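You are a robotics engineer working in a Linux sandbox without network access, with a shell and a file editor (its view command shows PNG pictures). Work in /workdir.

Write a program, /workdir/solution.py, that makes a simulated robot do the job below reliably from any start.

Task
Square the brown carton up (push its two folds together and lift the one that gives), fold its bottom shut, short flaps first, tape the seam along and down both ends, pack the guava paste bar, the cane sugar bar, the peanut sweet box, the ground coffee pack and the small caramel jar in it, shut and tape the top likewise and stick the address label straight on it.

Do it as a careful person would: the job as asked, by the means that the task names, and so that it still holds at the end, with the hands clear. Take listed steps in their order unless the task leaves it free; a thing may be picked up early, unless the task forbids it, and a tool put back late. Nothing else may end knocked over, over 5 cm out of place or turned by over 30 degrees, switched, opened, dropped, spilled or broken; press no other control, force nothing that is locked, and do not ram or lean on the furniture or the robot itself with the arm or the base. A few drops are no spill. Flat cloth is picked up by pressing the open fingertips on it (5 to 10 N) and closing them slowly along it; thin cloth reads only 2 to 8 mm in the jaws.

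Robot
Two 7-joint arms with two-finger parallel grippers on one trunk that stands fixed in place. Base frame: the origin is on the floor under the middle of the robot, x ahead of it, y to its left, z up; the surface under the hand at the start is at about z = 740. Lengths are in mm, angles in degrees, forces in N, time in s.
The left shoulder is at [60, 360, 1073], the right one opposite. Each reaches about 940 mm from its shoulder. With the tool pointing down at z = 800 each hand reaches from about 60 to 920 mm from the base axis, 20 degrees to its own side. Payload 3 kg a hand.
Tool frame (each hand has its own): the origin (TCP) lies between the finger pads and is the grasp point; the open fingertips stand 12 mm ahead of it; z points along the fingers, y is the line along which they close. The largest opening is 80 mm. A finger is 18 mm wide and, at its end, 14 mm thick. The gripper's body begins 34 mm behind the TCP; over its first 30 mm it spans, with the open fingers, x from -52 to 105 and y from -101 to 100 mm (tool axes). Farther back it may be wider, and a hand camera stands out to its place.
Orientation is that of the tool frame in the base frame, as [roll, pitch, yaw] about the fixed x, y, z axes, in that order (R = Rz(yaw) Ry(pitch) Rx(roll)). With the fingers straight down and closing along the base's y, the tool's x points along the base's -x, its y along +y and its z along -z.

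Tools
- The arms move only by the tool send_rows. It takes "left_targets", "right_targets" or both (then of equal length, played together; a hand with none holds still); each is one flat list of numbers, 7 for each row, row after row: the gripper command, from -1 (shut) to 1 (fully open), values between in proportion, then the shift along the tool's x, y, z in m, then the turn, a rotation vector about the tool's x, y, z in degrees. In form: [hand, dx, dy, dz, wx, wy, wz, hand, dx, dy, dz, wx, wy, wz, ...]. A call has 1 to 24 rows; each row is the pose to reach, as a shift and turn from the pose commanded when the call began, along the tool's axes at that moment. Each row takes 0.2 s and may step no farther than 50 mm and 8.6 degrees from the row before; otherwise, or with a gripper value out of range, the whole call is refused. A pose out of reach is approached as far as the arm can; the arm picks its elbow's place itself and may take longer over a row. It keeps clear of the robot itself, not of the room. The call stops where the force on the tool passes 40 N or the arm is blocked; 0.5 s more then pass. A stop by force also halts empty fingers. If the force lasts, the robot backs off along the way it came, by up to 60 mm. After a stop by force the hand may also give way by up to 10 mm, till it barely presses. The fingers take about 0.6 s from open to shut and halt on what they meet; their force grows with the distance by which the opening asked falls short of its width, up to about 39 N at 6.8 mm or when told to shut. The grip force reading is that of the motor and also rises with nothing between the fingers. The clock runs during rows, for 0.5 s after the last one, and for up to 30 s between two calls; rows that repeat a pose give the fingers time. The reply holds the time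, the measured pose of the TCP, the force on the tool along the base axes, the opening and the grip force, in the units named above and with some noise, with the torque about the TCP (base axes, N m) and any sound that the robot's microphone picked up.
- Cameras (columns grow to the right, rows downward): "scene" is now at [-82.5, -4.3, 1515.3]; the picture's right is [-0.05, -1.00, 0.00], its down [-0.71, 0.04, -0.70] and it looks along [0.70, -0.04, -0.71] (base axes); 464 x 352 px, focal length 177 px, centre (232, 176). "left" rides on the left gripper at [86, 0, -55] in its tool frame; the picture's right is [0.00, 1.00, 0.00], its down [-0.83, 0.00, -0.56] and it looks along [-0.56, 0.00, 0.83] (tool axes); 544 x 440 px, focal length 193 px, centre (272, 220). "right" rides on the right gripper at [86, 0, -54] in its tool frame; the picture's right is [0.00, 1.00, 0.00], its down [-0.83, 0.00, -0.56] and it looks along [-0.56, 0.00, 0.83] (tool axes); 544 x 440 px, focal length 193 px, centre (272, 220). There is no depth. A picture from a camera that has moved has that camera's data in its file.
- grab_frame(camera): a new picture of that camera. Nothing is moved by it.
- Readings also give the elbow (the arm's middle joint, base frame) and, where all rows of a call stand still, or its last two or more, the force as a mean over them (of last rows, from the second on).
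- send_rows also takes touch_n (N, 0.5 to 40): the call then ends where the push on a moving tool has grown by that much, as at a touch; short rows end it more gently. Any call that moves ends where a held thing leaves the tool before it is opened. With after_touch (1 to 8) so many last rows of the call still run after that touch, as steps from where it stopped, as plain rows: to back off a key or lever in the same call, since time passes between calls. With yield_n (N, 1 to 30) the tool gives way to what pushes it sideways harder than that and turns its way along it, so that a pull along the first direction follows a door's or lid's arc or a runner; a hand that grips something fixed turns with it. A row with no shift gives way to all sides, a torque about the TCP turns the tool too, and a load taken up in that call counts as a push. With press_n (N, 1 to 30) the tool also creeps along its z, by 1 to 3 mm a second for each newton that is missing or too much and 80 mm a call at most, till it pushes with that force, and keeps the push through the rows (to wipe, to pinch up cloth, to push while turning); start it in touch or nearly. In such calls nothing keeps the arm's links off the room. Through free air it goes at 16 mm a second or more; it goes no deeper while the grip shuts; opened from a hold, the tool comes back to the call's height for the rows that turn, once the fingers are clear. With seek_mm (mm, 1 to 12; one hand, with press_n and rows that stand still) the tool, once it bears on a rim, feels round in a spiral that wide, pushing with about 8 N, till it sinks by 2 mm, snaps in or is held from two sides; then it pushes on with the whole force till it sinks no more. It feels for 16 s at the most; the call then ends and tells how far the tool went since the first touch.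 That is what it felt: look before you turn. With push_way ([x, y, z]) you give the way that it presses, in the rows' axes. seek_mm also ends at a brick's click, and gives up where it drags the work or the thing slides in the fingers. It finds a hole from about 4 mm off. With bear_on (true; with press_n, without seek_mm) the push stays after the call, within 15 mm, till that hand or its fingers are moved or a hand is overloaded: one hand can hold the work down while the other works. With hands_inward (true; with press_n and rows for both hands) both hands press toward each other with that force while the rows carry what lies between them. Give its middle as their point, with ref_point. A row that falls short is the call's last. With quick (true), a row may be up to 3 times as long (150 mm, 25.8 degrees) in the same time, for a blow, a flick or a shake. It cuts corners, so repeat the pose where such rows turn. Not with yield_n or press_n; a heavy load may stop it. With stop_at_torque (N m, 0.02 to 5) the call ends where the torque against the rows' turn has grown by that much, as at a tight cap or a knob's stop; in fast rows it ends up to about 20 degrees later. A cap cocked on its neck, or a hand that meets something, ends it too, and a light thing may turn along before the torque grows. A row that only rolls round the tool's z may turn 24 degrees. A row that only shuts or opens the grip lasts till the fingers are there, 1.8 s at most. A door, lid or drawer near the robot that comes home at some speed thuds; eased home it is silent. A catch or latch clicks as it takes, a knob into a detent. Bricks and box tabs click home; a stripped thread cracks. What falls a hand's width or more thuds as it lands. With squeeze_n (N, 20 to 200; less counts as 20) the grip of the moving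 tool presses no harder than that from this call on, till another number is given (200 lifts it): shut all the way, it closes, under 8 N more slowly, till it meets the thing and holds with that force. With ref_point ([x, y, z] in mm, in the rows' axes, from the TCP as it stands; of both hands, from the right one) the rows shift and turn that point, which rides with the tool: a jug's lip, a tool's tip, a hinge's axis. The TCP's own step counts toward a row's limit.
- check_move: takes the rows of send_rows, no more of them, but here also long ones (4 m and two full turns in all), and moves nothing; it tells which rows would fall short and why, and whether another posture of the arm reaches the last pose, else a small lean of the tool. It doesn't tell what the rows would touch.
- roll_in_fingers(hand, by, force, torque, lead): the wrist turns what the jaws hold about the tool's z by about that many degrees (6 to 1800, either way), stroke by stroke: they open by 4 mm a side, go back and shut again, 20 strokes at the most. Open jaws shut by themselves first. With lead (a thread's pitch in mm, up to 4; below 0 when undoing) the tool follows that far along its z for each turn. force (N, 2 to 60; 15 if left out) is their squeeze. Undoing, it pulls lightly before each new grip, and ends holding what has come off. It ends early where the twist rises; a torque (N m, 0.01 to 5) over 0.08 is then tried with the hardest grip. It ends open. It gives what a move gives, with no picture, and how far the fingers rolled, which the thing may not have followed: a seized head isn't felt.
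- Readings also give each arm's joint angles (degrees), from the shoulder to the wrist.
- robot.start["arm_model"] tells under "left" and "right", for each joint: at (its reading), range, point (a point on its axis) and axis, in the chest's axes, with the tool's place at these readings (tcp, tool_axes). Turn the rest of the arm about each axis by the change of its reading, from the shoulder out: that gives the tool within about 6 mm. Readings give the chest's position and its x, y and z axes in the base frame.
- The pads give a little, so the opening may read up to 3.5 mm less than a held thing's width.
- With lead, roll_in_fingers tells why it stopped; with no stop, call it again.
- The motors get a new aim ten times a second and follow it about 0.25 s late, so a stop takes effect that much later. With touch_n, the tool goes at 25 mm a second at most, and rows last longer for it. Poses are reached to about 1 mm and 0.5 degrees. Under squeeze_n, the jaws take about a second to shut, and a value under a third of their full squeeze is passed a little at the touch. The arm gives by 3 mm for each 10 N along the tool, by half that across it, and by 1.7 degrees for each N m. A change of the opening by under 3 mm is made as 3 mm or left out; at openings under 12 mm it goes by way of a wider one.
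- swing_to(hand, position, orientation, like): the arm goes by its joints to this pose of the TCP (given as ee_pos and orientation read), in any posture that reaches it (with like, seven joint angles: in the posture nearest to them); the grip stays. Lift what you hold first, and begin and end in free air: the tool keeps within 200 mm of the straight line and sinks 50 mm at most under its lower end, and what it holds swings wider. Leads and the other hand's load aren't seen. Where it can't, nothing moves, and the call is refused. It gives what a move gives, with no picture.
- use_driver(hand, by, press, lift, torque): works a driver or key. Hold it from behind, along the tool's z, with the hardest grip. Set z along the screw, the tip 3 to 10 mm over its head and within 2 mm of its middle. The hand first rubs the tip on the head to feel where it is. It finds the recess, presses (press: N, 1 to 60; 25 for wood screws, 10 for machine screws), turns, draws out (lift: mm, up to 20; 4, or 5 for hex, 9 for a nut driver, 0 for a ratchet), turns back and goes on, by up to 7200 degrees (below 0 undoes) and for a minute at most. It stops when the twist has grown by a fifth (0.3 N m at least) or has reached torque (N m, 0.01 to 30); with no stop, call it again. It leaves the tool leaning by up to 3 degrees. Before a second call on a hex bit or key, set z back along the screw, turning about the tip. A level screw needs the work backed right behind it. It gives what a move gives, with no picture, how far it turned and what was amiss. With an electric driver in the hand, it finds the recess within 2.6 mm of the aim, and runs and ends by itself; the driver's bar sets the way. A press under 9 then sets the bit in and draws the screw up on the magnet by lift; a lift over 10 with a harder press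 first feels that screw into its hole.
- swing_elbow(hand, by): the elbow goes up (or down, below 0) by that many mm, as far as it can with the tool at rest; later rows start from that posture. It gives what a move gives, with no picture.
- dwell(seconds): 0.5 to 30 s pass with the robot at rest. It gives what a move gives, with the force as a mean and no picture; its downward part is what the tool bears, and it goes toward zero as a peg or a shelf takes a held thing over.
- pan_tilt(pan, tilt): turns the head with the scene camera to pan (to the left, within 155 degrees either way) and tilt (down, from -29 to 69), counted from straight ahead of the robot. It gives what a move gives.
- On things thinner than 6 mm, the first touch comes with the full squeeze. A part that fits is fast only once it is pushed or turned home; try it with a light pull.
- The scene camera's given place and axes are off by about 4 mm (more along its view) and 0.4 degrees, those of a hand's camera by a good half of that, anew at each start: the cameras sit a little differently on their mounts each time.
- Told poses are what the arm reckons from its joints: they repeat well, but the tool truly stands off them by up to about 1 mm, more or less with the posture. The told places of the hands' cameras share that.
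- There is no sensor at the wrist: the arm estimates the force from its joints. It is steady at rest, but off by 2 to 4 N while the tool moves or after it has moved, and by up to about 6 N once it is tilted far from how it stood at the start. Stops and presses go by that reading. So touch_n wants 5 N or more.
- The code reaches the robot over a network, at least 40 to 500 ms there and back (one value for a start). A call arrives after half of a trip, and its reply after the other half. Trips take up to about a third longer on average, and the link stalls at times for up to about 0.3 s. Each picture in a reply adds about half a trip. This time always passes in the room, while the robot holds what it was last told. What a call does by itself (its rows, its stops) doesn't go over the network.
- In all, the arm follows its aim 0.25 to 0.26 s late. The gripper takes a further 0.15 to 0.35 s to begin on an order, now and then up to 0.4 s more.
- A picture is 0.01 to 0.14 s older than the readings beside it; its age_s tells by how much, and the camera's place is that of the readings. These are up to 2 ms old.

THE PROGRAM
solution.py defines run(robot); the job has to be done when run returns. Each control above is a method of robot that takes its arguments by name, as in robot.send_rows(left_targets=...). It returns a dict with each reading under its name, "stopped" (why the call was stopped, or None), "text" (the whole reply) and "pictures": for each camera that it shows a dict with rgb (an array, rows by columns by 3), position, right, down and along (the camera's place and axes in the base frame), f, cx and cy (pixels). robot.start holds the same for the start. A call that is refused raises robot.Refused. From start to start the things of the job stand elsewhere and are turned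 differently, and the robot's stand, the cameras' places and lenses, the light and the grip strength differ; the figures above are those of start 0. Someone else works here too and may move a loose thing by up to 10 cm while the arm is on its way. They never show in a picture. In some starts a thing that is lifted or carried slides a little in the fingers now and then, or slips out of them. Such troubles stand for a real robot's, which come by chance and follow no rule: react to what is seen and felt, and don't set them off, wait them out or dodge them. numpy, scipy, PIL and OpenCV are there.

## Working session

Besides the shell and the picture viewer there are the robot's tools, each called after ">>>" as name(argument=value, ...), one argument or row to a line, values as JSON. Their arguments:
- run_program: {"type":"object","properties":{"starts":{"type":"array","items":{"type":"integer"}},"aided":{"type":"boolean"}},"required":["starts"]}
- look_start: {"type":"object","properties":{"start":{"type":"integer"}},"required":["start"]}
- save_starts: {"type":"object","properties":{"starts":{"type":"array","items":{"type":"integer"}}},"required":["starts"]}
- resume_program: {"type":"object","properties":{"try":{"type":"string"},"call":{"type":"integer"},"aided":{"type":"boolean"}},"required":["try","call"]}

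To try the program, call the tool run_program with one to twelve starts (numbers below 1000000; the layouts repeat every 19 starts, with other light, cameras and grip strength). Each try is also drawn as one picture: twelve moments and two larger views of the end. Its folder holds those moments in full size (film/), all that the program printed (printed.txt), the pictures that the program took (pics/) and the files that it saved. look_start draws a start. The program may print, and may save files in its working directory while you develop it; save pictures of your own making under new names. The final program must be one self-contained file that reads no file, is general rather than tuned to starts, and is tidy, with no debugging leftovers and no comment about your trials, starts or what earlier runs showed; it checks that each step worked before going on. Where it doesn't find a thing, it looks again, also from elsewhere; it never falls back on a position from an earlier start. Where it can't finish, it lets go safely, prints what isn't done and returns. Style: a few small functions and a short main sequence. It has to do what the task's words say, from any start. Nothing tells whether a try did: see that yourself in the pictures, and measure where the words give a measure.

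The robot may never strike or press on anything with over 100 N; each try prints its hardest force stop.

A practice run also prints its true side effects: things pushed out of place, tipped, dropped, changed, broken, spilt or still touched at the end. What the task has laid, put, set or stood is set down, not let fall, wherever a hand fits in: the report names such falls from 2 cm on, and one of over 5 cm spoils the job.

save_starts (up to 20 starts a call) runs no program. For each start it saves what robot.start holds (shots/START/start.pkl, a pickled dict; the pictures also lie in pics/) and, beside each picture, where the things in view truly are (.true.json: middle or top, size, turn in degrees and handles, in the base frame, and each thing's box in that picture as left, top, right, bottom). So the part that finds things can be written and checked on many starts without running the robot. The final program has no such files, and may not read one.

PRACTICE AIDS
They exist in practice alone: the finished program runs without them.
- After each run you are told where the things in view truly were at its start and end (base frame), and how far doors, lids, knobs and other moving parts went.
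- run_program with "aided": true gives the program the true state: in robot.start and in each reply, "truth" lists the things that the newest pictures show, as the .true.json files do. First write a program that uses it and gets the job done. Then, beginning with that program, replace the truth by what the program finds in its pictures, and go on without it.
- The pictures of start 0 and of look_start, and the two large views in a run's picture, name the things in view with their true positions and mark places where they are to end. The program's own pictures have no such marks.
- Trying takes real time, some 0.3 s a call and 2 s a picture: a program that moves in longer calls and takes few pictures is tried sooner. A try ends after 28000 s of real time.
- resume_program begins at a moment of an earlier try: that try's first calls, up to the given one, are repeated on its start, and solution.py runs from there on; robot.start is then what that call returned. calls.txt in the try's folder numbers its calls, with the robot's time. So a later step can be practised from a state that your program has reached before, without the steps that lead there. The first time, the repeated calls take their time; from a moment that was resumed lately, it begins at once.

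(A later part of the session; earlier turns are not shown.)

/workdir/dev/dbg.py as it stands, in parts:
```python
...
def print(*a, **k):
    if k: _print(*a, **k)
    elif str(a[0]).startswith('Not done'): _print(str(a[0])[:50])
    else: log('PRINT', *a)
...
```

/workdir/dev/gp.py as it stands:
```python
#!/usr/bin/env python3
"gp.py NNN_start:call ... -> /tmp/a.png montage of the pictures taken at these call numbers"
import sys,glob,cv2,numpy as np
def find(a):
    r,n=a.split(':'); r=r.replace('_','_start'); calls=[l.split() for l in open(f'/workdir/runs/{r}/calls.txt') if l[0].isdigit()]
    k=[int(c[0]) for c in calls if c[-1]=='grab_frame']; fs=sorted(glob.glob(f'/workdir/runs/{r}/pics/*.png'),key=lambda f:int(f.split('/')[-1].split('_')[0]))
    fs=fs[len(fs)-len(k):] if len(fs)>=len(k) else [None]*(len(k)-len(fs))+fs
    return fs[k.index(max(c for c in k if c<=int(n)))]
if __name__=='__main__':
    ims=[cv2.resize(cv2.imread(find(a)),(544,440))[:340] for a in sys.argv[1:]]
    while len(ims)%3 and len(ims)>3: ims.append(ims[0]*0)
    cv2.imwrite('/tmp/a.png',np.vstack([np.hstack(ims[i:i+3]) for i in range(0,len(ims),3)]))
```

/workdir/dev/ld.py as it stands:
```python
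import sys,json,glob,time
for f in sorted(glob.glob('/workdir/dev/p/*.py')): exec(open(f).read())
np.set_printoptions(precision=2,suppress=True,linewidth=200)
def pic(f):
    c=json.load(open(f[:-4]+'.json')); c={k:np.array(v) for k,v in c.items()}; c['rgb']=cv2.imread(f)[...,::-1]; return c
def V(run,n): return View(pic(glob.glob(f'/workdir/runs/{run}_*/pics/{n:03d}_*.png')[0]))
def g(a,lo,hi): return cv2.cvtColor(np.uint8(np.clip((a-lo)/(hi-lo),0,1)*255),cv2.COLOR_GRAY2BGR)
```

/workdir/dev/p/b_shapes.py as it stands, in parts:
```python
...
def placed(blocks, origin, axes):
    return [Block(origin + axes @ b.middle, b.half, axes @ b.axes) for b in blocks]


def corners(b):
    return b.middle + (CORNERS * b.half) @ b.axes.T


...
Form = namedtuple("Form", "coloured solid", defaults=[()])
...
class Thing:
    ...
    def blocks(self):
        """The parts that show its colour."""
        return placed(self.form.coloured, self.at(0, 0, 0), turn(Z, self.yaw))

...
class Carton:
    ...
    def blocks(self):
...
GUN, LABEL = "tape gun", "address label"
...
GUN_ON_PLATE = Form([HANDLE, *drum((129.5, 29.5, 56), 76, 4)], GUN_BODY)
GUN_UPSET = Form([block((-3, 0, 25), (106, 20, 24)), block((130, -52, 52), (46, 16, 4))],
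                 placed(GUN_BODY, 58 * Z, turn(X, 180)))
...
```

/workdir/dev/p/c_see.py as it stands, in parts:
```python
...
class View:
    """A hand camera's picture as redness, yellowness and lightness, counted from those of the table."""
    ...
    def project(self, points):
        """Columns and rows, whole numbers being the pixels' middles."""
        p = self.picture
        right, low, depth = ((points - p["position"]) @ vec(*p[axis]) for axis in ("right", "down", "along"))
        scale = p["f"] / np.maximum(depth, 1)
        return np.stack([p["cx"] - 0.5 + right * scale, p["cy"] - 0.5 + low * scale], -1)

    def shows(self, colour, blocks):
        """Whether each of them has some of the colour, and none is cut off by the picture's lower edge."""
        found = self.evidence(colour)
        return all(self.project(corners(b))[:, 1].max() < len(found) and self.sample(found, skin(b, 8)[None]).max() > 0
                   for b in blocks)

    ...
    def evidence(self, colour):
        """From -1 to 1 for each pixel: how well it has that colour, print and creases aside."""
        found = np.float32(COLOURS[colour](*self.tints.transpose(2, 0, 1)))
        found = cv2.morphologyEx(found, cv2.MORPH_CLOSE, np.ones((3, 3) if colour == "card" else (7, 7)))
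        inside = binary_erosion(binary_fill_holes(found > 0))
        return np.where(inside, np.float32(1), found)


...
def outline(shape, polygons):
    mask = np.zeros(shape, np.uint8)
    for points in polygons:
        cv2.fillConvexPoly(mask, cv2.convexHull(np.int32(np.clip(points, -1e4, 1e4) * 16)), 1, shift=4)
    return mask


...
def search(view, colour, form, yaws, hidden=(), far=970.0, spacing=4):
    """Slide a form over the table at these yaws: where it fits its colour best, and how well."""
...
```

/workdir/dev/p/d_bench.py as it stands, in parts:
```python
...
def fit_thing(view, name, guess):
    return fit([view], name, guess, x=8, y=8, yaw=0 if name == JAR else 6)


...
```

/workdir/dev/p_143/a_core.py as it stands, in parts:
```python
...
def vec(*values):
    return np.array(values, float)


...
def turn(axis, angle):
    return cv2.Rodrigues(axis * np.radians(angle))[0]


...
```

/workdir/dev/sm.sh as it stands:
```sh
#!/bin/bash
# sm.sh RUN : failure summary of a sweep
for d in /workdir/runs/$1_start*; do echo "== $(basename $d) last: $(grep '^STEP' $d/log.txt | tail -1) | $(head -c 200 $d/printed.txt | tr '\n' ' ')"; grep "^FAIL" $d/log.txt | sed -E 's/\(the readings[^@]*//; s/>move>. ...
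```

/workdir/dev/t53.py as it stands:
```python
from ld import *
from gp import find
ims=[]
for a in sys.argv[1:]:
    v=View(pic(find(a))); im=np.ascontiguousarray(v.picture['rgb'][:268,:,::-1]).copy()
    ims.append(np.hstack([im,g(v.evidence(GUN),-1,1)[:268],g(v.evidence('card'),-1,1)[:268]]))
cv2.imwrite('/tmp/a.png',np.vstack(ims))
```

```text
truly, at the start (base frame, mm): brown carton middle [710.0, -25.0, 742.0], turned -90.0 degrees; guava paste bar middle [610.0, 180.0, 756.0], turned -88.0 degrees; brown carton inside top [665.0, -25.0, 828.0], turned -90.0 degrees; cane sugar bar middle [729.0, 157.0, 754.0], turned 79.0 degrees; peanut sweet box middle [841.0, 340.0, 757.0], turned -168.0 degrees; ground coffee pack middle [698.0, 369.0, 759.0], turned -10.0 degrees; small caramel jar middle [868.0, 136.0, 770.0], turned -170.0 degrees; address label middle [695.0, -585.0, 815.0], turned -90.0 degrees; brown carton back bottom flap middle [616.0, -195.0, 752.0], turned to 0.0 degrees (shut 90.0, open 0.0); brown carton back wall middle [710.0, -195.0, 752.0], turned to 178.0 degrees (shut 90.0, open 0.0); brown carton front bottom flap middle [616.0, -25.0, 742.0], turned to 0.0 degrees (shut 90.0, open 0.0); brown carton left bottom flap middle [620.0, 10.0, 749.0], turned to 0.0 degrees (shut 90.0, open 0.0); brown carton back top flap middle [804.0, -195.0, 752.0], turned to 0.0 degrees (shut 90.0, open 0.0); brown carton left wall middle [710.0, 10.0, 749.0], turned to 2.0 degrees (shut 90.0, open 0.0); red tape gun middle [724.0, -416.0, 769.0], turned 2.0 degrees; brown carton front top flap middle [804.0, -25.0, 742.0], turned to 0.0 degrees (shut 90.0, open 0.0)
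truly, at the end (base frame, mm): brown carton middle [565.0, -86.0, 792.0], turned 139.0 degrees; address label middle [605.0, -59.0, 845.0], turned -131.0 degrees; red tape gun middle [723.0, -418.0, 769.0], turned 2.0 degrees; brown carton left top flap middle [681.0, -72.0, 839.0], turned to 89.9 degrees (shut 90.0, open 0.0); brown carton front top flap middle [593.0, -53.0, 843.0], turned to 90.2 degrees (shut 90.0, open 0.0); brown carton left wall middle [714.0, -101.0, 792.0], turned to 89.7 degrees (shut 90.0, open 0.0); brown carton right top flap middle [563.0, 32.0, 839.0], turned to 89.9 degrees (shut 90.0, open 0.0); brown carton back top flap middle [651.0, 13.0, 843.0], turned to 90.1 degrees (shut 90.0, open 0.0); brown carton right wall middle [531.0, 60.0, 792.0], turned to 89.7 degrees (shut 90.0, open 0.0); brown carton back wall middle [679.0, 45.0, 792.0], turned to 90.3 degrees (shut 90.0, open 0.0); label feeder middle [721.0, -585.0, 777.0], turned -90.0 degrees
truly, parts that move: brown carton back bottom flap turns from 90 (shut) to 0 (open) degrees: 0 at the start, -89.9 to 90.4 on the way, 90 at the end; brown carton back wall turns from 90 (shut) to 0 (open) degrees: 178 at the start, 45 to 178 on the way, 90.3 at the end; brown carton front bottom flap turns from 90 (shut) to 0 (open) degrees: 0 at the start, -108 to 90.3 on the way, 90 at the end; brown carton left bottom flap turns from 90 (shut) to 0 (open) degrees: 0 at the start, 0 to 124.6 on the way, 89.7 at the end; brown carton back top flap turns from 90 (shut) to 0 (open) degrees: 0 at the start, -106.8 to 90.3 on the way, 90.1 at the end; brown carton left wall turns from 90 (shut) to 0 (open) degrees: 2 at the start, 2 to 135 on the way, 89.7 at the end; brown carton front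 top flap turns from 90 (shut) to 0 (open) degrees: 0 at the start, -89.4 to 90.3 on the way, 90.2 at the end; brown carton left top flap turns from 90 (shut) to 0 (open) degrees: 0 at the start, -100 to 126.5 on the way, 89.9 at the end

start 155: the program ran to its end; ended at 1020 s after 506 calls; force stops 0; side effects: none; picture: runs/146_start155/film.png
truly, at the start (base frame, mm): brown carton middle [710.0, 25.0, 742.0], turned -90.0 degrees; guava paste bar middle [640.0, 247.0, 756.0], turned 70.0 degrees; brown carton inside top [665.0, 25.0, 828.0], turned -90.0 degrees; cane sugar bar middle [889.0, 184.0, 754.0], turned 103.0 degrees; peanut sweet box middle [727.0, 263.0, 757.0], turned 109.0 degrees; ground coffee pack middle [784.0, 404.0, 759.0], turned -85.0 degrees; small caramel jar middle [615.0, 386.0, 770.0], turned -27.0 degrees; address label middle [695.0, -535.0, 815.0], turned -90.0 degrees; brown carton back bottom flap middle [616.0, -145.0, 752.0], turned to 0.0 degrees (shut 90.0, open 0.0); brown carton left bottom flap middle [620.0, 60.0, 749.0], turned to 0.0 degrees (shut 90.0, open 0.0); brown carton back wall middle [710.0, -145.0, 752.0], turned to 178.0 degrees (shut 90.0, open 0.0); brown carton left wall middle [710.0, 60.0, 749.0], turned to 2.0 degrees (shut 90.0, open 0.0); brown carton front bottom flap middle [616.0, 25.0, 742.0], turned to 0.0 degrees (shut 90.0, open 0.0); red tape gun middle [724.0, -366.0, 769.0], turned 2.0 degrees; brown carton left top flap middle [800.0, 60.0, 749.0], turned to 0.0 degrees (shut 90.0, open 0.0); brown carton back top flap middle [804.0, -145.0, 752.0], turned to 0.0 degrees (shut 90.0, open 0.0)
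truly, at the end (base frame, mm): brown carton middle [576.0, -109.0, 792.0], turned 138.0 degrees; address label middle [613.0, -80.0, 845.0], turned -132.0 degrees; brown carton left top flap middle [689.0, -97.0, 839.0], turned to 89.9 degrees (shut 90.0, open 0.0); red tape gun middle [724.0, -367.0, 769.0], turned 2.0 degrees; brown carton front top flap middle [605.0, -77.0, 843.0], turned to 90.2 degrees (shut 90.0, open 0.0); brown carton left wall middle [722.0, -125.0, 792.0], turned to 87.9 degrees (shut 90.0, open 0.0); label feeder middle [722.0, -535.0, 777.0], turned -90.0 degrees; brown carton back top flap middle [659.0, -9.0, 843.0], turned to 90.1 degrees (shut 90.0, open 0.0); brown carton right top flap middle [575.0, 11.0, 839.0], turned to 89.9 degrees (shut 90.0, open 0.0); brown carton right wall middle [542.0, 39.0, 792.0], turned to 87.9 degrees (shut 90.0, open 0.0); brown carton back wall middle [688.0, 23.0, 792.0], turned to 92.1 degrees (shut 90.0, open 0.0)
truly, parts that move: brown carton back bottom flap turns from 90 (shut) to 0 (open) degrees: 0 at the start, -89.7 to 90.3 on the way, 90 at the end; brown carton left bottom flap turns from 90 (shut) to 0 (open) degrees: 0 at the start, 0 to 128.7 on the way, 89.7 at the end; brown carton back wall turns from 90 (shut) to 0 (open) degrees: 178 at the start, 45 to 178 on the way, 92.1 at the end; brown carton left wall turns from 90 (shut) to 0 (open) degrees: 2 at the start, 2 to 135 on the way, 87.9 at the end; brown carton front bottom flap turns from 90 (shut) to 0 (open) degrees: 0 at the start, -108.2 to 90.3 on the way, 90 at the end; brown carton left top flap turns from 90 (shut) to 0 (open) degrees: 0 at the start, -100.7 to 127.1 on the way, 89.9 at the end; brown carton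 back top flap turns from 90 (shut) to 0 (open) degrees: 0 at the start, -108.3 to 90.3 on the way, 90.1 at the end; brown carton front top flap turns from 90 (shut) to 0 (open) degrees: 0 at the start, -89.5 to 90.4 on the way, 90.2 at the end
```

```bash
cd /workdir/dev; cp -r p p_146; ./sm.sh 146 | cut -c1-200
```

```text
== 146_start144 last: STEP 23 clear the hands n=490 t=988 | 
== 146_start145 last: STEP 23 clear the hands n=556 t=1083 | 
      1 FAIL 14 pack the peanut sweet box it slipped out of the fingers @ pack>swing
== 146_start146 last: STEP 23 clear the hands n=514 t=1117 | 
      1 FAIL 12 pack the guava paste bar the fingers have missed @ pack>lift_goods>take
== 146_start147 last: STEP 23 clear the hands n=505 t=1080 | 
== 146_start148 last: STEP 22 put the gun back n=1232 t=2601 | Not done: put the gun back 
      8 FAIL 22 put the gun back the tape gun does not stay in its place @ return_gun>shift_gun>hold_gun>approach>approach
== 146_start149 last: STEP 23 clear the hands n=563 t=1227 | 
      1 FAIL 12 pack the guava paste bar it slipped out of the fingers @ pack>lift_goods>shift
      1 FAIL 14 pack the peanut sweet box it slipped out of the fingers @ pack>lift_goods>shift
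      1 FAIL 15 pack the ground coffee pack it slipped out of the fingers @ pack>swing
== 146_start150 last: STEP 23 clear the hands n=548 t=1057 | 
      1 FAIL 2 square the carton up  7 (right hand):  40 N @ square_up>open_out
      1 FAIL 14 pack the peanut sweet box the fingers have missed @ pack>lift_goods>take
== 146_start151 last: STEP 23 clear the hands n=525 t=1089 | 
      1 FAIL 2 square the carton up  2 (right hand):  40 N @ square_up>open_out>press
== 146_start152 last: STEP 23 clear the hands n=507 t=966 | 
== 146_start153 last: STEP 23 clear the hands n=524 t=1007 | 
      1 FAIL 12 pack the guava paste bar something is in the way of the fingers @ pack>lift_goods>take>require
== 146_start154 last: STEP 23 clear the hands n=565 t=1108 | 
      2 FAIL 1 make room something is in the way of the fingers @ make_room>bring_into_the_open>lift_goods>take>require
== 146_start155 last: STEP 23 clear the hands n=504 t=1016 | 
```

```bash
cd /workdir/dev; f=/workdir/runs/146_start148/log.txt; grep "FIT.*tape gun\|STEP\|put_gun_down\|shift_gun" $f | cut -c1-170 | awk '/STEP 22/{c++} c<2' | grep -v "^STEP 1[0-8]\|^STEP [3-5] " | head -90
```

```text
STEP 0 find the things n=0 t=0
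FIT 5 tape gun 0.78 630 -246 12 | err 3.2 -3.5 -0.5 tilt 0
STEP 1 make room n=6 t=4
STEP 2 square the carton up n=6 t=4
STEP 6 fold the long bottom flaps n=76 t=161
STEP 7 tape the bottom n=94 t=203
FIT 96 tape gun 0.79 629 -245 12 | err 2.0 -2.8 -0.3 tilt 0
FIT 100 tape gun 0.84 621 -241 12 | err -5.8 1.2 -0.3 tilt 0
  137 t316 tape_shut>put_gun_down r[674 -228 805] F[1 -1 -6] w21.8
  138 t319 put_gun_down>lower r[673 -228 770] F[1 -1 -5] w21.8 stopped in row 9 (right hand): the force on the tool changed by as much as was asked; the commanded pose no
  139 t320 put_gun_down>lower r[671 -231 770] F[2 1 -1] w21.8
  140 t324 put_gun_down>grip r[670 -232 770] F[1 0 -3] w40.0
  141 t326 tape_shut>put_gun_down r[673 -232 998] F[0 -1 -2] w40.0
STEP 8 turn the carton over n=151 t=338
STEP 9 set it straight n=175 t=389
STEP 19 tape the top n=355 t=747
FIT 357 tape gun 0.83 628 -236 -0 | err 2.0 -5.5 -0.4 tilt 0
FIT 361 tape gun 0.83 623 -230 0 | err -3.0 0.5 0.2 tilt 0
  396 t856 tape_shut>put_gun_down r[674 -228 812] F[0 0 0] w0.0 stopped in row 13 (right hand): the held thing left the tool; the commanded pose is now the measured one
FIT 407 tape gun 0.65 622 -294 -1 | err 3.5 -8.5 -6.8 tilt 67
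FIT 407 tape gun 0.50 780 -283 170 | err 161.5 2.0 164.0 tilt 67
FIT 407 tape gun 0.40 740 -247 -170 | err 122.0 38.2 -175.8 tilt 67
FIT 407 tape gun 0.83 619 -292 2 | err 1.0 -7.0 -3.5 tilt 67
FIT 407 tape gun 0.73 754 -290 -156 | err 135.5 -4.5 -162.2 tilt 67
FIT 407 tape gun 0.90 620 -289 22 | err 1.5 -3.8 15.5 tilt 67
FIT 409 tape gun 0.81 622 -299 1 | err 3.5 -13.8 -5.2 tilt 67
FIT 409 tape gun 0.81 622 -299 1 | err 3.8 -13.8 -4.8 tilt 67
FIT 409 tape gun 0.76 615 -299 -1 | err -3.0 -14.0 -6.6 tilt 67
FIT 409 tape gun 0.99 614 -294 -170 | err -4.0 -9.0 -176.0 tilt 67
FIT 409 tape gun 1.00 614 -295 -172 | err -3.5 -10.0 -177.5 tilt 67
FIT 409 tape gun 0.82 752 -272 -144 | err 134.0 13.5 -149.6 tilt 67
FIT 412 tape gun 0.53 606 -283 -8 | err -12.0 2.2 -14.2 tilt 67
FIT 415 tape gun 0.64 622 -294 -0 | err 4.0 -8.8 -6.2 tilt 67
FIT 415 tape gun 0.64 620 -294 -0 | err 2.5 -9.0 -6.1 tilt 67
FIT 415 tape gun 0.53 732 -283 -186 | err 114.0 2.0 168.0 tilt 67
FIT 415 tape gun 0.58 634 -292 -177 | err 16.0 -6.5 176.9 tilt 67
FIT 415 tape gun 0.75 764 -286 -157 | err 146.5 -1.0 -163.0 tilt 67
FIT 415 tape gun 0.92 629 -286 22 | err 11.0 -1.0 16.2 tilt 67
FIT 417 tape gun 0.80 622 -299 1 | err 3.8 -13.8 -4.9 tilt 67
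FIT 417 tape gun 0.81 622 -299 1 | err 4.5 -14.0 -5.0 tilt 67
FIT 417 tape gun 0.82 623 -296 -174 | err 4.8 -11.0 -179.5 tilt 67
FIT 417 tape gun 1.00 614 -295 -172 | err -3.5 -10.2 -178.2 tilt 67
FIT 417 tape gun 1.00 614 -295 -172 | err -3.5 -10.2 -178.2 tilt 67
FIT 417 tape gun 0.83 752 -272 -144 | err 134.0 13.5 -149.6 tilt 67
FIT 420 tape gun 0.52 604 -282 -9 | err -14.2 2.8 -15.0 tilt 67
FIT 423 tape gun 0.65 622 -294 0 | err 4.0 -8.8 -5.8 tilt 67
FIT 423 tape gun 0.50 780 -281 170 | err 162.0 4.0 164.2 tilt 67
FIT 423 tape gun 0.53 731 -282 175 | err 113.0 2.5 169.0 tilt 67
FIT 423 tape gun 0.58 634 -292 -180 | err 15.8 -6.5 174.2 tilt 67
FIT 423 tape gun 0.75 768 -284 -156 | err 150.2 1.0 -162.2 tilt 67
FIT 423 tape gun 0.92 627 -286 22 | err 9.0 -1.5 16.2 tilt 67
FIT 425 tape gun 0.81 622 -298 0 | err 4.0 -13.5 -5.6 tilt 67
FIT 425 tape gun 0.81 622 -299 0 | err 4.0 -14.0 -5.8 tilt 67
FIT 425 tape gun 0.84 622 -296 -173 | err 4.0 -11.0 -178.8 tilt 67
FIT 425 tape gun 1.00 614 -294 -171 | err -3.5 -9.0 -176.8 tilt 67
FIT 425 tape gun 1.00 614 -294 -171 | err -3.5 -9.0 -176.8 tilt 67
FIT 425 tape gun 0.68 778 -250 28 | err 159.8 35.0 21.6 tilt 67
FIT 428 tape gun 0.53 604 -283 -9 | err -14.2 1.8 -14.6 tilt 67
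FIT 431 tape gun 0.65 622 -294 -1 | err 3.8 -8.5 -6.8 tilt 67
FIT 431 tape gun 0.51 780 -283 169 | err 162.5 2.0 163.2 tilt 67
FIT 431 tape gun 0.54 731 -282 175 | err 113.2 3.0 168.6 tilt 67
FIT 431 tape gun 0.83 620 -291 2 | err 2.2 -6.0 -3.7 tilt 67
FIT 431 tape gun 0.75 769 -283 -156 | err 151.2 1.8 -161.5 tilt 67
FIT 431 tape gun 0.34 567 -317 53 | err -51.0 -32.0 47.0 tilt 67
FIT 433 tape gun 0.81 622 -298 1 | err 4.5 -13.5 -5.2 tilt 67
FIT 433 tape gun 0.80 622 -299 1 | err 4.0 -13.8 -4.8 tilt 67
FIT 433 tape gun 0.82 623 -296 -173 | err 5.2 -11.0 -179.1 tilt 67
FIT 433 tape gun 0.99 614 -294 -170 | err -3.5 -9.5 -176.4 tilt 67
FIT 433 tape gun 0.99 614 -294 -170 | err -3.5 -9.5 -176.4 tilt 67
FIT 433 tape gun 0.83 752 -272 -144 | err 134.0 13.5 -149.6 tilt 67
FIT 436 tape gun 0.53 605 -283 -8 | err -13.2 2.2 -14.2 tilt 67
FIT 439 tape gun 0.65 623 -294 -0 | err 5.0 -9.0 -6.2 tilt 67
FIT 439 tape gun 0.51 780 -282 169 | err 162.0 3.0 163.2 tilt 67
FIT 439 tape gun 0.54 732 -283 175 | err 114.0 2.0 169.0 tilt 67
FIT 439 tape gun 0.58 625 -292 -181 | err 7.0 -7.0 173.3 tilt 67
FIT 439 tape gun 0.75 769 -283 -156 | err 151.0 2.2 -161.5 tilt 67
FIT 439 tape gun 0.93 628 -286 22 | err 10.0 -1.0 16.2 tilt 67
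FIT 441 tape gun 0.81 622 -299 1 | err 4.2 -13.8 -4.7 tilt 67
FIT 441 tape gun 0.81 622 -298 1 | err 4.2 -13.5 -5.0 tilt 67
FIT 441 tape gun 0.76 615 -299 -0 | err -3.0 -14.0 -6.4 tilt 67
FIT 441 tape gun 1.00 616 -295 -172 | err -2.5 -10.0 -178.2 tilt 67
FIT 441 tape gun 1.00 616 -295 -172 | err -2.5 -10.0 -178.2 tilt 67
FIT 441 tape gun 0.69 777 -250 27 | err 159.0 35.0 21.2 tilt 67
FIT 457 tape gun 0.64 621 -294 0 | err 3.0 -8.8 -6.0 tilt 67
FIT 457 tape gun 0.49 780 -284 169 | err 162.0 1.0 163.0 tilt 67
FIT 457 tape gun 0.53 732 -284 175 | err 114.0 1.5 168.6 tilt 67
FIT 457 tape gun 0.83 620 -292 2 | err 1.5 -7.0 -3.5 tilt 67
FIT 457 tape gun 0.74 754 -290 -157 | err 136.0 -5.0 -162.8 tilt 67
FIT 457 tape gun 0.33 563 -315 49 | err -55.0 -30.0 43.2 tilt 67
FIT 459 tape gun 0.80 622 -298 1 | err 4.5 -13.2 -5.2 tilt 67
```

View /workdir/runs/146_start148/film.png

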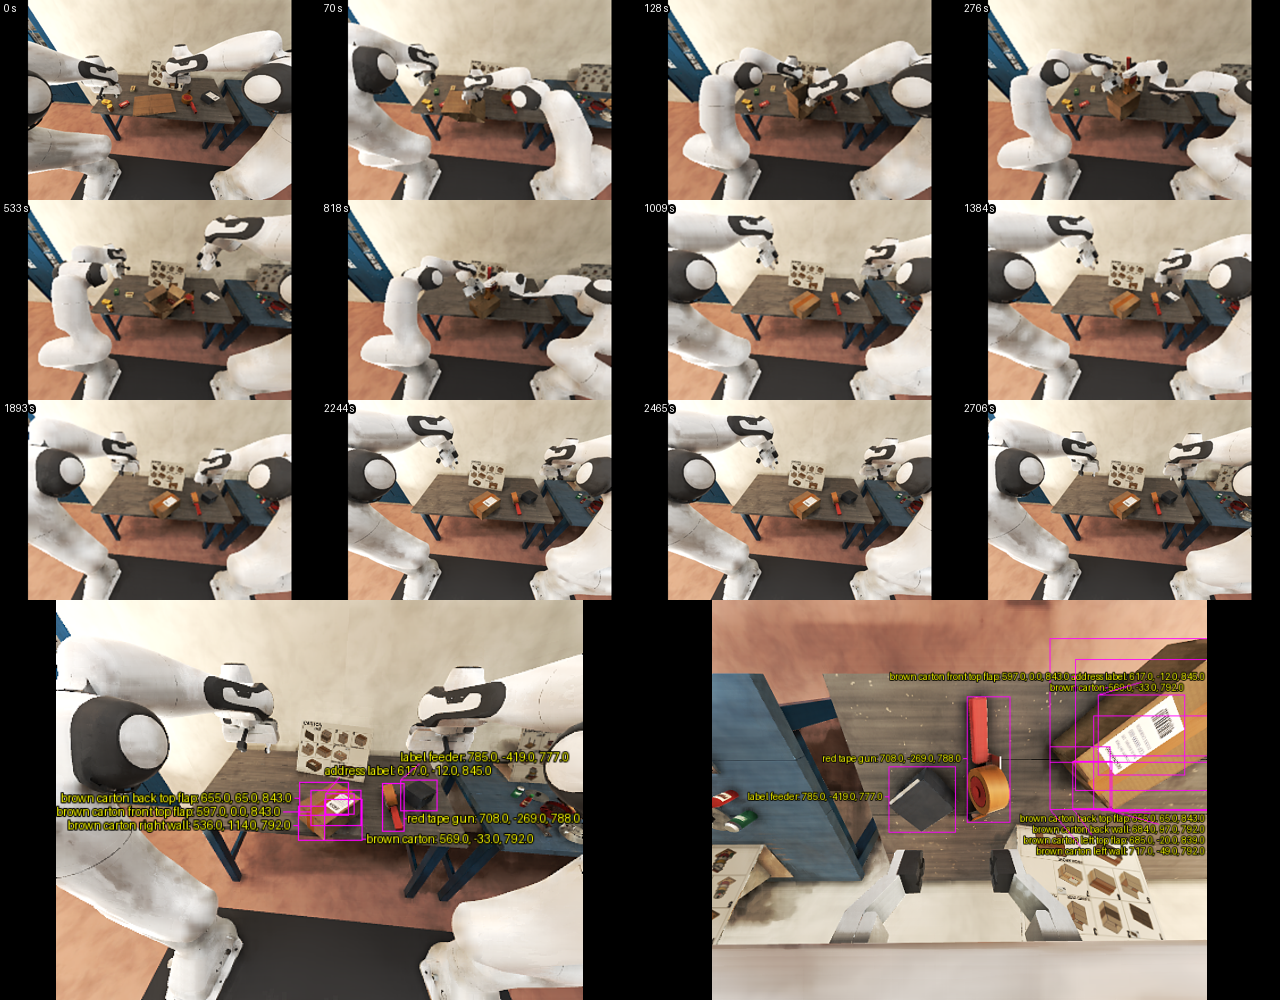

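```bash
cd /workdir/dev; python3 t53.py 146_148:406 146_148:408 146_148:411; sed -n '/^  39[2-9]\|^  40[0-9] /p' /workdir/runs/146_start148/log.txt | cut -c1-150; grep -n "tilt" dbg.py; grep -h "^FIT.*tape gun.*tilt" /workdir/runs/1*_start*/log.txt | awk '{print $NF}' | sort -n | uniq -c
```

```text
  392 t845 tape_shut>tape_near_end r[417 220 934] F[-1 -2 -6] w22.2
  393 t849 tape_shut>tape_near_end r[449 19 941] F[0 0 -5] w21.8
  394 t851 tape_near_end>release l[654 102 881] F[2 2 1] w79.9
  395 t852 tape_near_end>release l[687 206 960] F[2 2 0] w79.9
  396 t856 tape_shut>put_gun_down r[674 -228 812] F[0 0 0] w0.0 stopped in row 13 (right hand): the held thing left the tool; the commanded pose is no
  397 t858 let_go>grip r[673 -228 812] F[0 0 -2] w30.0
  398 t860 tape_shut>let_go r[673 -229 851] F[1 0 -2] w30.0
  399 t864 let_go>withdraw r[672 -229 1080] F[0 -1 0] w30.0
  400 t866 let_go>withdraw r[620 -330 1081] F[0 1 -1] w30.0
  401 t870 park>swing r[620 -330 1100] F[1 1 -1] w30.0 q[-3 1 6 113 0 66 3]
  402 t872 let_go>grip l[687 206 960] F[2 1 -1] w79.9
  403 t874 tape_shut>let_go l[687 206 1000] F[1 2 1] w79.9
  404 t876 let_go>withdraw l[648 216 1100] F[1 1 1] w79.9
  405 t878 let_go>withdraw l[620 330 1100] F[3 0 0] w79.9
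  406 t882 park>swing l[620 330 1100] F[2 0 1] w79.9 q[-4 1 7 113 0 66 3]
  408 t886 lookouts>swing r[700 -479 1061] F[2 0 -2] w30.0 q[-10 18 0 95 0 66 -11]
25:            _note(self.robot.grab_frame(camera='scene')); t=_truth.get('brown carton inside'); w=_truth.get('brown carton back wall'); c=self.carton; loc=lambda p: _i(turn(Z,-c.yaw)@(vec(*p)-c.at(0,0,0))); log('      TR', loc(t['top']), loc(w['centre']), t['yaw'], 'tilt', t.get('tilt'), _angles())
51:            msg += f" | err {out.x - c[0]:.1f} {out.y - c[1]:.1f} {dy * (colour != JAR):.1f} tilt {t['tilt']}"
    668 0
   1024 67
    168 80
     19 90
     48 157
      6 175
    220 176
```

View /tmp/a.png

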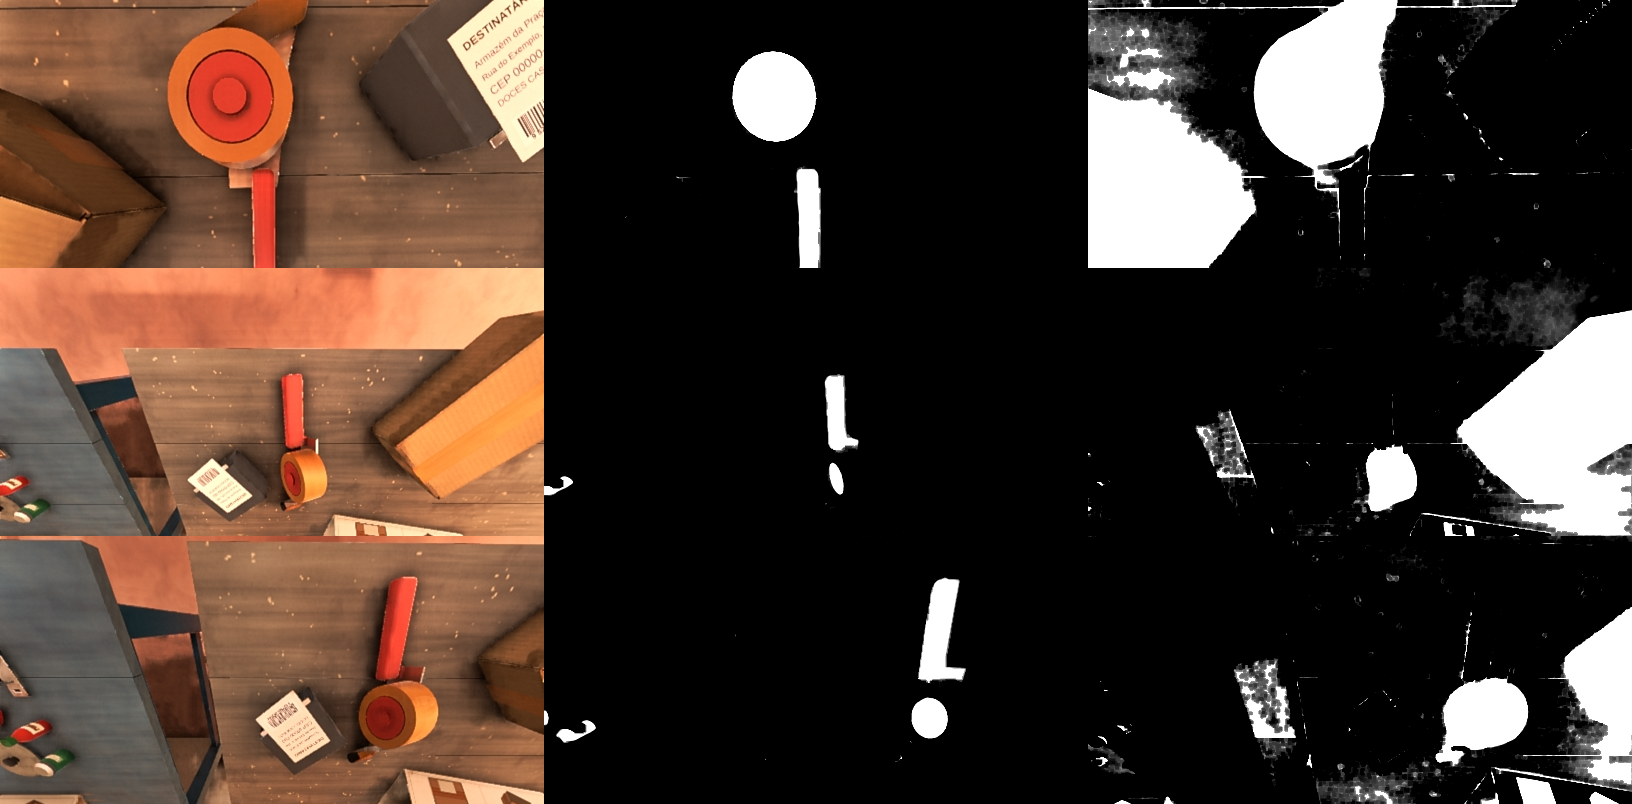

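```bash
cd /workdir/dev; for t in 80 90 157; do grep -m1 "^FIT.*tape gun.*tilt $t" /workdir/runs/1*_start*/log.txt | sed 's/.workdir.runs.//'; done; sed -n 38,56p dbg.py; grep -h "left the tool" /workdir/runs/1[2-4]*_start*/log.txt | grep -v "^FAIL\|^PRINT" | grep " r\[" | cut -c1-90
```

```text
121_start114/log.txt:FIT 521 tape gun 0.00 521 -270 140 | err 19.0 1.0 34.0 tilt 80
120_start108/log.txt:FIT 137 tape gun 0.54 1014 -352 132 | err -14.5 -25.0 -16.5 tilt 90
144_start143/log.txt:FIT 355 tape gun 0.50 456 -784 -186 | err -81.0 -416.0 4.0 tilt 157
    if colour == 'card': pickle.dump(([{k: x for k, x in v.picture.items()} for v in views], thing.__dict__, out.__dict__, {k: t for k, t in _truth.items() if 'carton' in k}), open(f'fit{views[0].n:03d}.pkl', 'wb'))
    if colour == "card": cv2.imwrite(f'fit{views[0].n:03d}_{colour[:5]}.jpg', np.hstack(ims))
    if colour == "card" and "near" not in strides and out.stance != "lying": return out, share
    if colour == 'card':
        msg = f"{out.stance} {out.x:.0f} {out.y:.0f} {out.yaw:.1f} c{out.corner:.0f} flaps {_i((out.near, out.far, out.left, out.right))}"
        t = _truth.get('brown carton inside'); w = _truth.get('brown carton back wall')
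        if t: msg += f" | true in {_i(t['top'])} yaw {t['yaw']} bw {_i(w['centre']) if w else ''} {_angles()}"
    else:
        msg = f"{out.x:.0f} {out.y:.0f} {out.yaw:.0f}"
        t = next((t for n, t in _truth.items() if colour in n and 'goal' not in n), None)
        if t:
            c = t['handles'][0] if colour == GUN else t['centre']; per = 360 if colour == GUN else 180
            dy = (out.yaw - t['yaw'] - 90 * (colour == LABEL) + per / 2) % per - per / 2
            msg += f" | err {out.x - c[0]:.1f} {out.y - c[1]:.1f} {dy * (colour != JAR):.1f} tilt {t['tilt']}"
    log(f"FIT {views[0].n} {colour[:8]} {share:.2f} {msg}")
    return out, share
Bench.fit = None
_begun = set()
_plain = [(t, s) for t, s in STEPS]
  504 t977 tape_shut>take_gun r[680 -314 1013] F[1 1 1] w0.0 stopped in row 7 (right hand)
  164 t344 tape_shut>tape_far_end r[736 -328 1082] F[-3 1 0] w0.0 heard: thud, thud stoppe
  196 t412 find_gun>turn_gun_over r[670 -330 900] F[-2 0 1] w0.0 stopped in row 19 (right 
  226 t472 find_gun>turn_gun_over r[672 -329 896] F[-1 -1 0] w0.0 stopped in row 19 (right
  202 t431 shift_carton>carry_between l[708 93 917] F[1 1 2] w49.8 r[552 -130 917] F[0 -1 
  127 t251 tape_shut>take_gun r[682 -262 929] F[1 -2 0] w0.0 stopped in row 4 (right hand)
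  113 t235 tape_shut>take_gun r[677 -309 801] F[0 -2 0] w0.0 stopped in row 4 (right hand)
  673 t1251 let_go>grip r[620 -330 1100] F[-1 -2 1] w50.1 stopped in row 1 (left hand): th
  158 t369 shift_carton>carry_between l[709 93 916] F[-1 1 0] w49.9 r[553 -132 916] F[-1 0
  384 t751 tape_shut>tape_far_end r[779 -188 1084] F[3 2 4] w0.0 stopped in row 18 (right 
  156 t336 tape_shut>tape_far_end r[749 -300 1053] F[-1 0 -1] w0.0 heard: thud stopped in 
  253 t546 find_gun>turn_gun_over r[812 -197 885] F[0 1 0] w0.0 stopped in row 8 (right ha
  396 t856 tape_shut>put_gun_down r[674 -228 812] F[0 0 0] w0.0 stopped in row 13 (right h
```

```bash
cd /workdir/dev; grep "^FIT.*tape gun.*tilt 90" /workdir/runs/120_start108/log.txt | head -20; grep "^FIT.*tape gun.*tilt 80" /workdir/runs/121_start114/log.txt | head -8; python3 t53.py 120_108:137 120_108:139 120_108:141 121_114:521 121_114:523
```

```text
FIT 137 tape gun 0.54 1014 -352 132 | err -14.5 -25.0 -16.5 tilt 90
FIT 137 tape gun 0.59 1024 -336 141 | err -3.5 -9.0 -7.2 tilt 90
FIT 137 tape gun 0.50 464 -672 -144 | err -564.0 -345.0 68.0 tilt 90
FIT 137 tape gun 0.60 924 -252 -200 | err -104.0 75.0 12.0 tilt 90
FIT 137 tape gun 0.91 948 -258 -7 | err -80.2 69.0 -155.4 tilt 90
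FIT 137 tape gun 0.60 919 -254 -187 | err -109.0 73.0 25.2 tilt 90
FIT 140 tape gun 0.52 902 -235 -16 | err -124.2 91.0 -164.4 tilt 90
FIT 143 tape gun 0.50 1008 -132 -98 | err -20.0 195.0 114.0 tilt 90
FIT 143 tape gun 0.49 1050 -291 159 | err 22.0 36.0 10.8 tilt 90
FIT 143 tape gun 0.49 1050 -291 159 | err 22.0 36.0 10.8 tilt 90
FIT 143 tape gun 0.96 952 -276 -13 | err -76.5 51.0 -161.0 tilt 90
FIT 146 tape gun 0.99 1024 -325 -51 | err -4.0 2.2 161.1 tilt 90
FIT 165 tape gun 0.50 1004 -140 -98 | err -24.0 187.0 114.0 tilt 90
FIT 165 tape gun 0.50 456 -784 -186 | err -572.0 -457.0 26.0 tilt 90
FIT 165 tape gun 0.50 456 -784 -186 | err -572.0 -457.0 26.0 tilt 90
FIT 165 tape gun 0.95 952 -277 -13 | err -75.8 50.0 -161.0 tilt 90
FIT 168 tape gun 0.92 908 -273 -10 | err -120.5 54.0 -157.6 tilt 90
FIT 171 tape gun 0.89 913 -259 -17 | err -115.0 68.0 -165.1 tilt 90
FIT 174 tape gun 0.90 911 -260 -16 | err -117.2 66.5 -164.2 tilt 90
FIT 521 tape gun 0.00 521 -270 140 | err 19.0 1.0 34.0 tilt 80
FIT 521 tape gun 0.00 521 -270 140 | err 19.0 1.0 34.0 tilt 80
FIT 521 tape gun 0.00 521 -270 140 | err 19.0 1.0 34.0 tilt 80
FIT 521 tape gun 0.00 665 -150 -112 | err 163.0 121.0 142.0 tilt 80
FIT 521 tape gun 0.00 665 -150 -112 | err 163.0 121.0 142.0 tilt 80
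FIT 521 tape gun 0.00 665 -150 -112 | err 163.0 121.0 142.0 tilt 80
FIT 523 tape gun 0.50 464 -672 -144 | err -38.0 -401.0 110.0 tilt 80
FIT 523 tape gun 0.50 464 -672 -144 | err -38.0 -401.0 110.0 tilt 80
```

View /tmp/a.png

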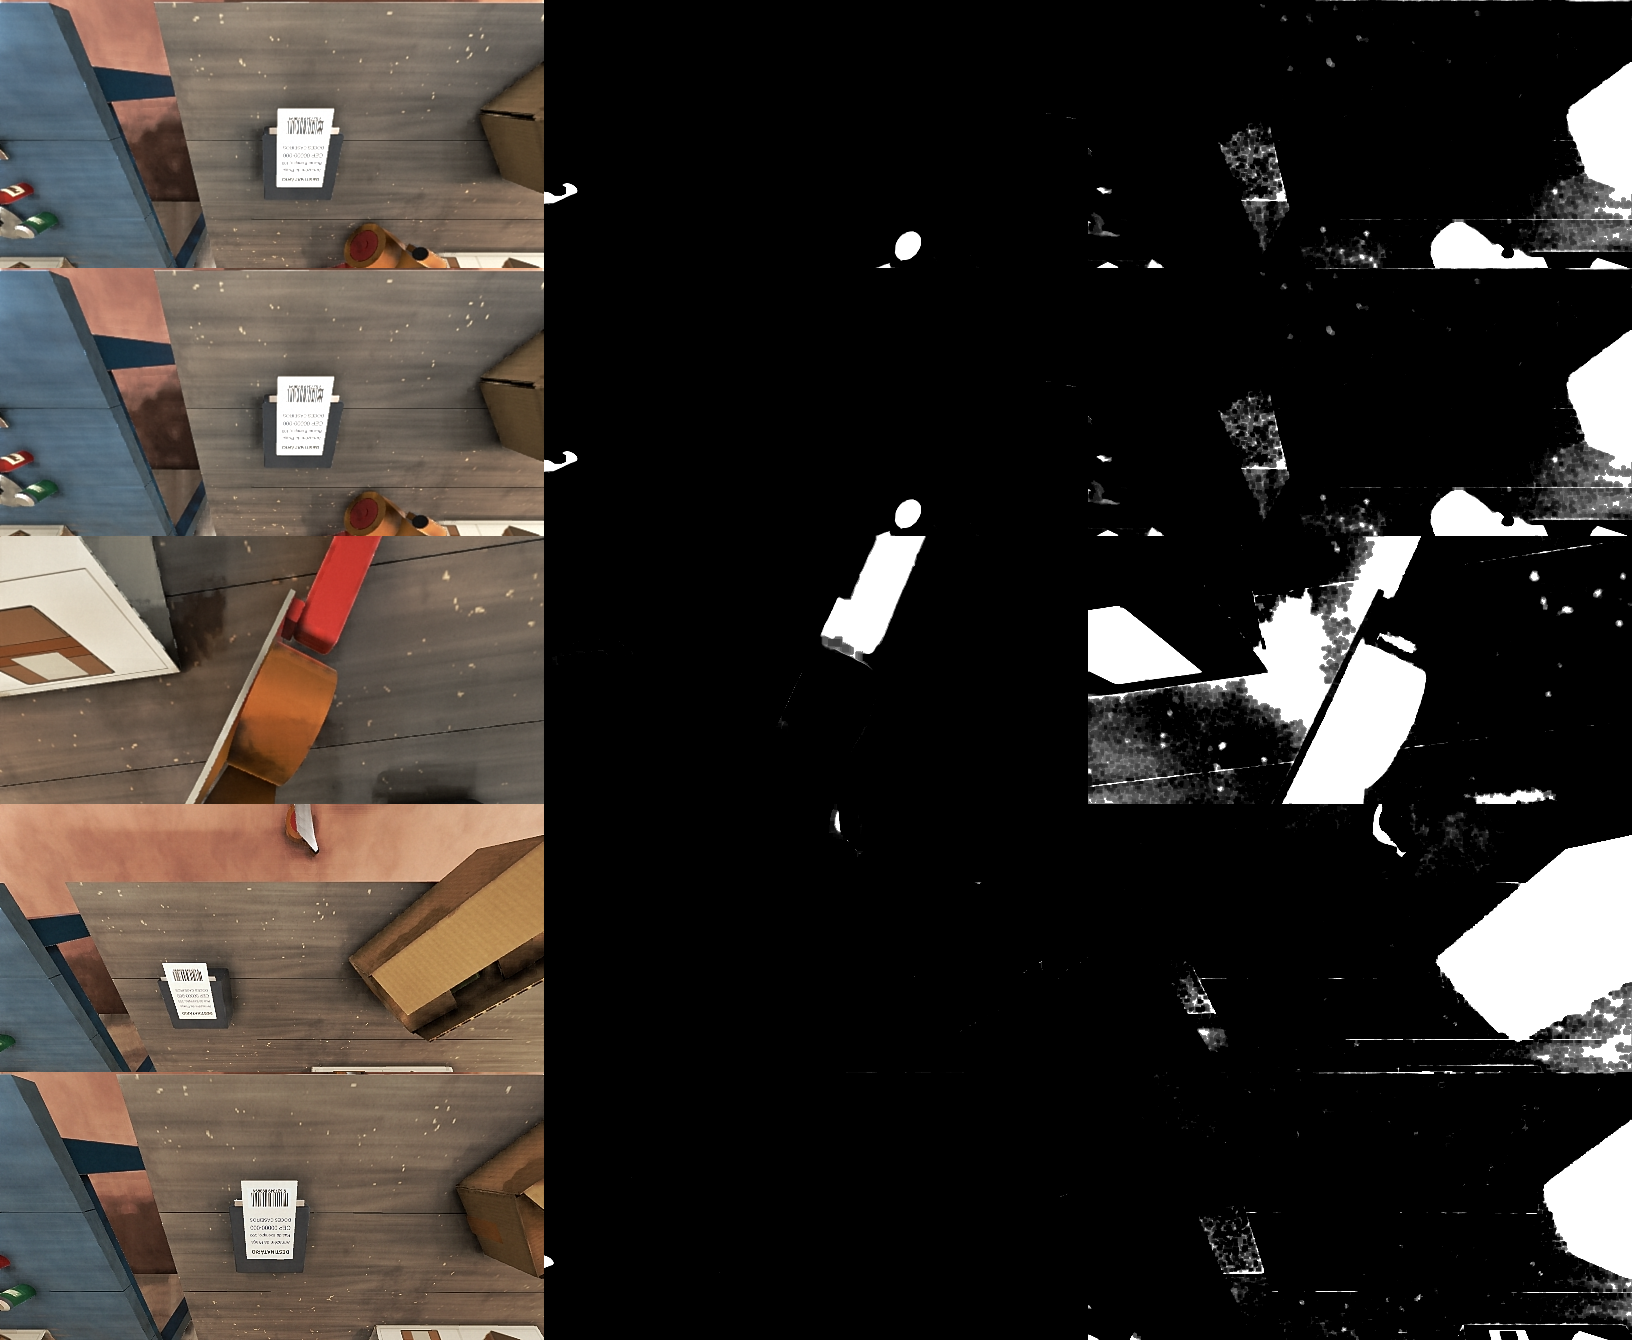

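```bash
cd /workdir/dev; cat > t57.py <<'E'
from ld import *
from gp import find
EDGE=Form(*(placed(part, vec(0,28,40), turn(X,72)) for part in GUN_ON_PLATE))
def run_(a):
    v=View(pic(find(a))); out=[]
    for nm,form in (('plate',GUN_ON_PLATE),('upset',GUN_UPSET),('edge',EDGE)):
        tried=[];r=[]
        for _ in range(3):
            guess,score=search(v,GUN,form,range(-180,180,10),tried,v.picture['position'][0]+440)
            t,share=fit_thing(v,GUN,guess)
            m=outline(v.tints.shape[:2],[v.project(corners(b)) for b in t.blocks()])
            r.append(f"{score:.2f}+{share:.2f}{'' if v.shows(GUN,t.blocks()) else 'x'} c{(v.evidence(GUN)*m).sum():.0f} ({t.x:.0f},{t.y:.0f},{t.yaw:.0f})")
            tried+=guess.blocks()
        out.append(f"  {nm}: "+' | '.join(r))
    return a+'\n'+'\n'.join(out)
from multiprocessing import Pool
print('\n'.join(Pool(2).map(run_,sys.argv[1:])))
E
python3 t57.py 146_148:407 146_148:409 146_148:96 146_148:357 146_147:5 144_143:177 144_143:184 121_119:181 121_119:243 120_108:143
```

```text
146_148:407
  plate: 0.43+0.65 c566 (622,-294,-1) | 0.14+0.50 c-46 (780,-283,170) | 0.03+0.40 c-484 (740,-247,-170)
  upset: 0.47+0.83x c614 (619,-292,2) | 0.48+0.73 c364 (754,-290,-156) | 0.21+0.90 c712 (620,-289,22)
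  edge: 0.54+0.85 c1276 (618,-294,10) | 0.11+0.85 c1273 (618,-294,10) | 0.11+0.11x c-1063 (647,-411,92)
146_148:409
  plate: 0.61+0.81 c2440 (622,-299,1) | 0.19+0.81 c2443 (622,-299,1) | 0.12+0.76 c2182 (615,-299,-1)
  upset: 0.43+0.99x c1976 (614,-294,-170) | 0.36+1.00x c1973 (614,-295,-172) | 0.27+0.82 c933 (752,-272,-144)
  edge: 0.45+0.79 c2638 (619,-308,13) | 0.37+0.80 c2629 (620,-307,13) | 0.31+0.79 c2638 (619,-308,13)
146_148:96
  plate: 0.70+0.79 c1082 (629,-245,12) | 0.03+0.41 c-402 (771,-186,192) | 0.02+0.50x c0 (724,352,80)
  upset: 0.55+0.54x c81 (630,-244,-168) | 0.21+0.40x c-179 (718,-218,-158) | 0.27+0.53x c8 (772,-192,-238)
  edge: 0.34+0.70 c621 (723,-209,-151) | 0.25+0.70 c621 (723,-209,-151) | 0.11+0.44x c-128 (786,-188,191)
146_148:357
  plate: 0.72+0.83 c1274 (628,-236,-0) | 0.10+0.45 c-280 (740,-216,182) | 0.02+0.35x c-441 (714,-224,14)
  upset: 0.62+0.81x c632 (628,-234,0) | 0.30+0.81x c632 (628,-234,0) | 0.23+0.71 c337 (727,-217,-149)
  edge: 0.33+0.72 c590 (727,-226,-163) | 0.27+0.72 c607 (727,-222,-161) | 0.15+0.64 c515 (624,-239,12)
146_147:5
  plate: 0.67+0.86 c1378 (652,-453,8) | 0.14+0.20x c-1461 (656,33,128) | 0.13+0.86 c1380 (652,-453,7)
  upset: 0.53+0.85x c694 (654,-454,8) | 0.37+0.84x c706 (651,-455,8) | 0.22+0.75x c317 (530,145,-201)
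  edge: 0.41+0.80x c774 (648,-446,7) | 0.42+0.74 c641 (645,-444,17) | 0.37+0.80x c774 (648,-446,7)
144_143:177
  plate: 0.33+0.38 c-589 (866,-352,49) | 0.10+0.36 c-641 (880,-334,51) | 0.00+0.37x c-607 (932,-239,-130)
  upset: 0.56+0.92 c846 (936,-242,-108) | 0.47+0.82x c522 (940,-235,68) | 0.19+0.92 c846 (936,-242,-108)
  edge: 0.39+0.40 c-542 (928,-234,-118) | 0.32+0.40 c-537 (926,-232,-117) | 0.30+0.40 c-537 (926,-232,-117)
144_143:184
  plate: 0.35+0.37 c-429 (722,-314,44) | 0.04+0.33x c-561 (800,-195,-128) | 0.01+0.32x c-523 (804,-201,65)
  upset: 0.53+0.80 c425 (809,-196,-108) | 0.38+0.66x c205 (808,-198,71) | 0.17+0.80 c425 (809,-196,-108)
  edge: 0.34+0.36 c-499 (796,-200,-123) | 0.23+0.37 c-473 (798,-192,-118) | 0.22+0.37 c-473 (798,-192,-118)
121_119:181
  plate: 0.26+0.30x c-718 (537,-392,167) | 0.11+0.35x c-654 (595,-409,-26) | 0.01+0.33 c-964 (699,-452,142)
  upset: 0.69+0.89 c848 (597,-404,-6) | 0.22+0.89 c839 (596,-404,-6) | 0.04+0.89 c848 (597,-404,-6)
  edge: 0.28+0.56 c158 (595,-403,-17) | 0.13+0.56 c158 (595,-403,-17) | 0.07+0.56 c165 (595,-402,-18)
121_119:243
  plate: 0.30+0.29x c-1090 (716,-324,127) | 0.12+0.39x c-391 (706,-320,-73) | 0.04+0.26x c-900 (681,-269,-66)
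  upset: 0.80+0.94 c738 (712,-316,-53) | 0.23+0.72x c393 (709,-312,128) | 0.11+0.71x c389 (708,-312,129)
  edge: 0.37+0.47 c-146 (700,-322,-60) | 0.25+0.43x c-281 (699,-315,-45) | 0.25+0.43x c-281 (699,-315,-45)
120_108:143
  plate: 0.25+0.50x c0 (1008,-132,-98) | 0.00+0.50x c0 (752,348,59) | 0.00+0.50x c0 (752,348,59)
  upset: 0.43+0.61x c76 (950,-276,166) | 0.17+0.61x c74 (948,-276,-195) | 0.10+0.61x c74 (948,-276,-195)
  edge: 0.22+0.85x c186 (938,-278,-3) | 0.21+0.85x c186 (938,-278,-3) | 0.21+0.85x c186 (938,-278,-3)
```

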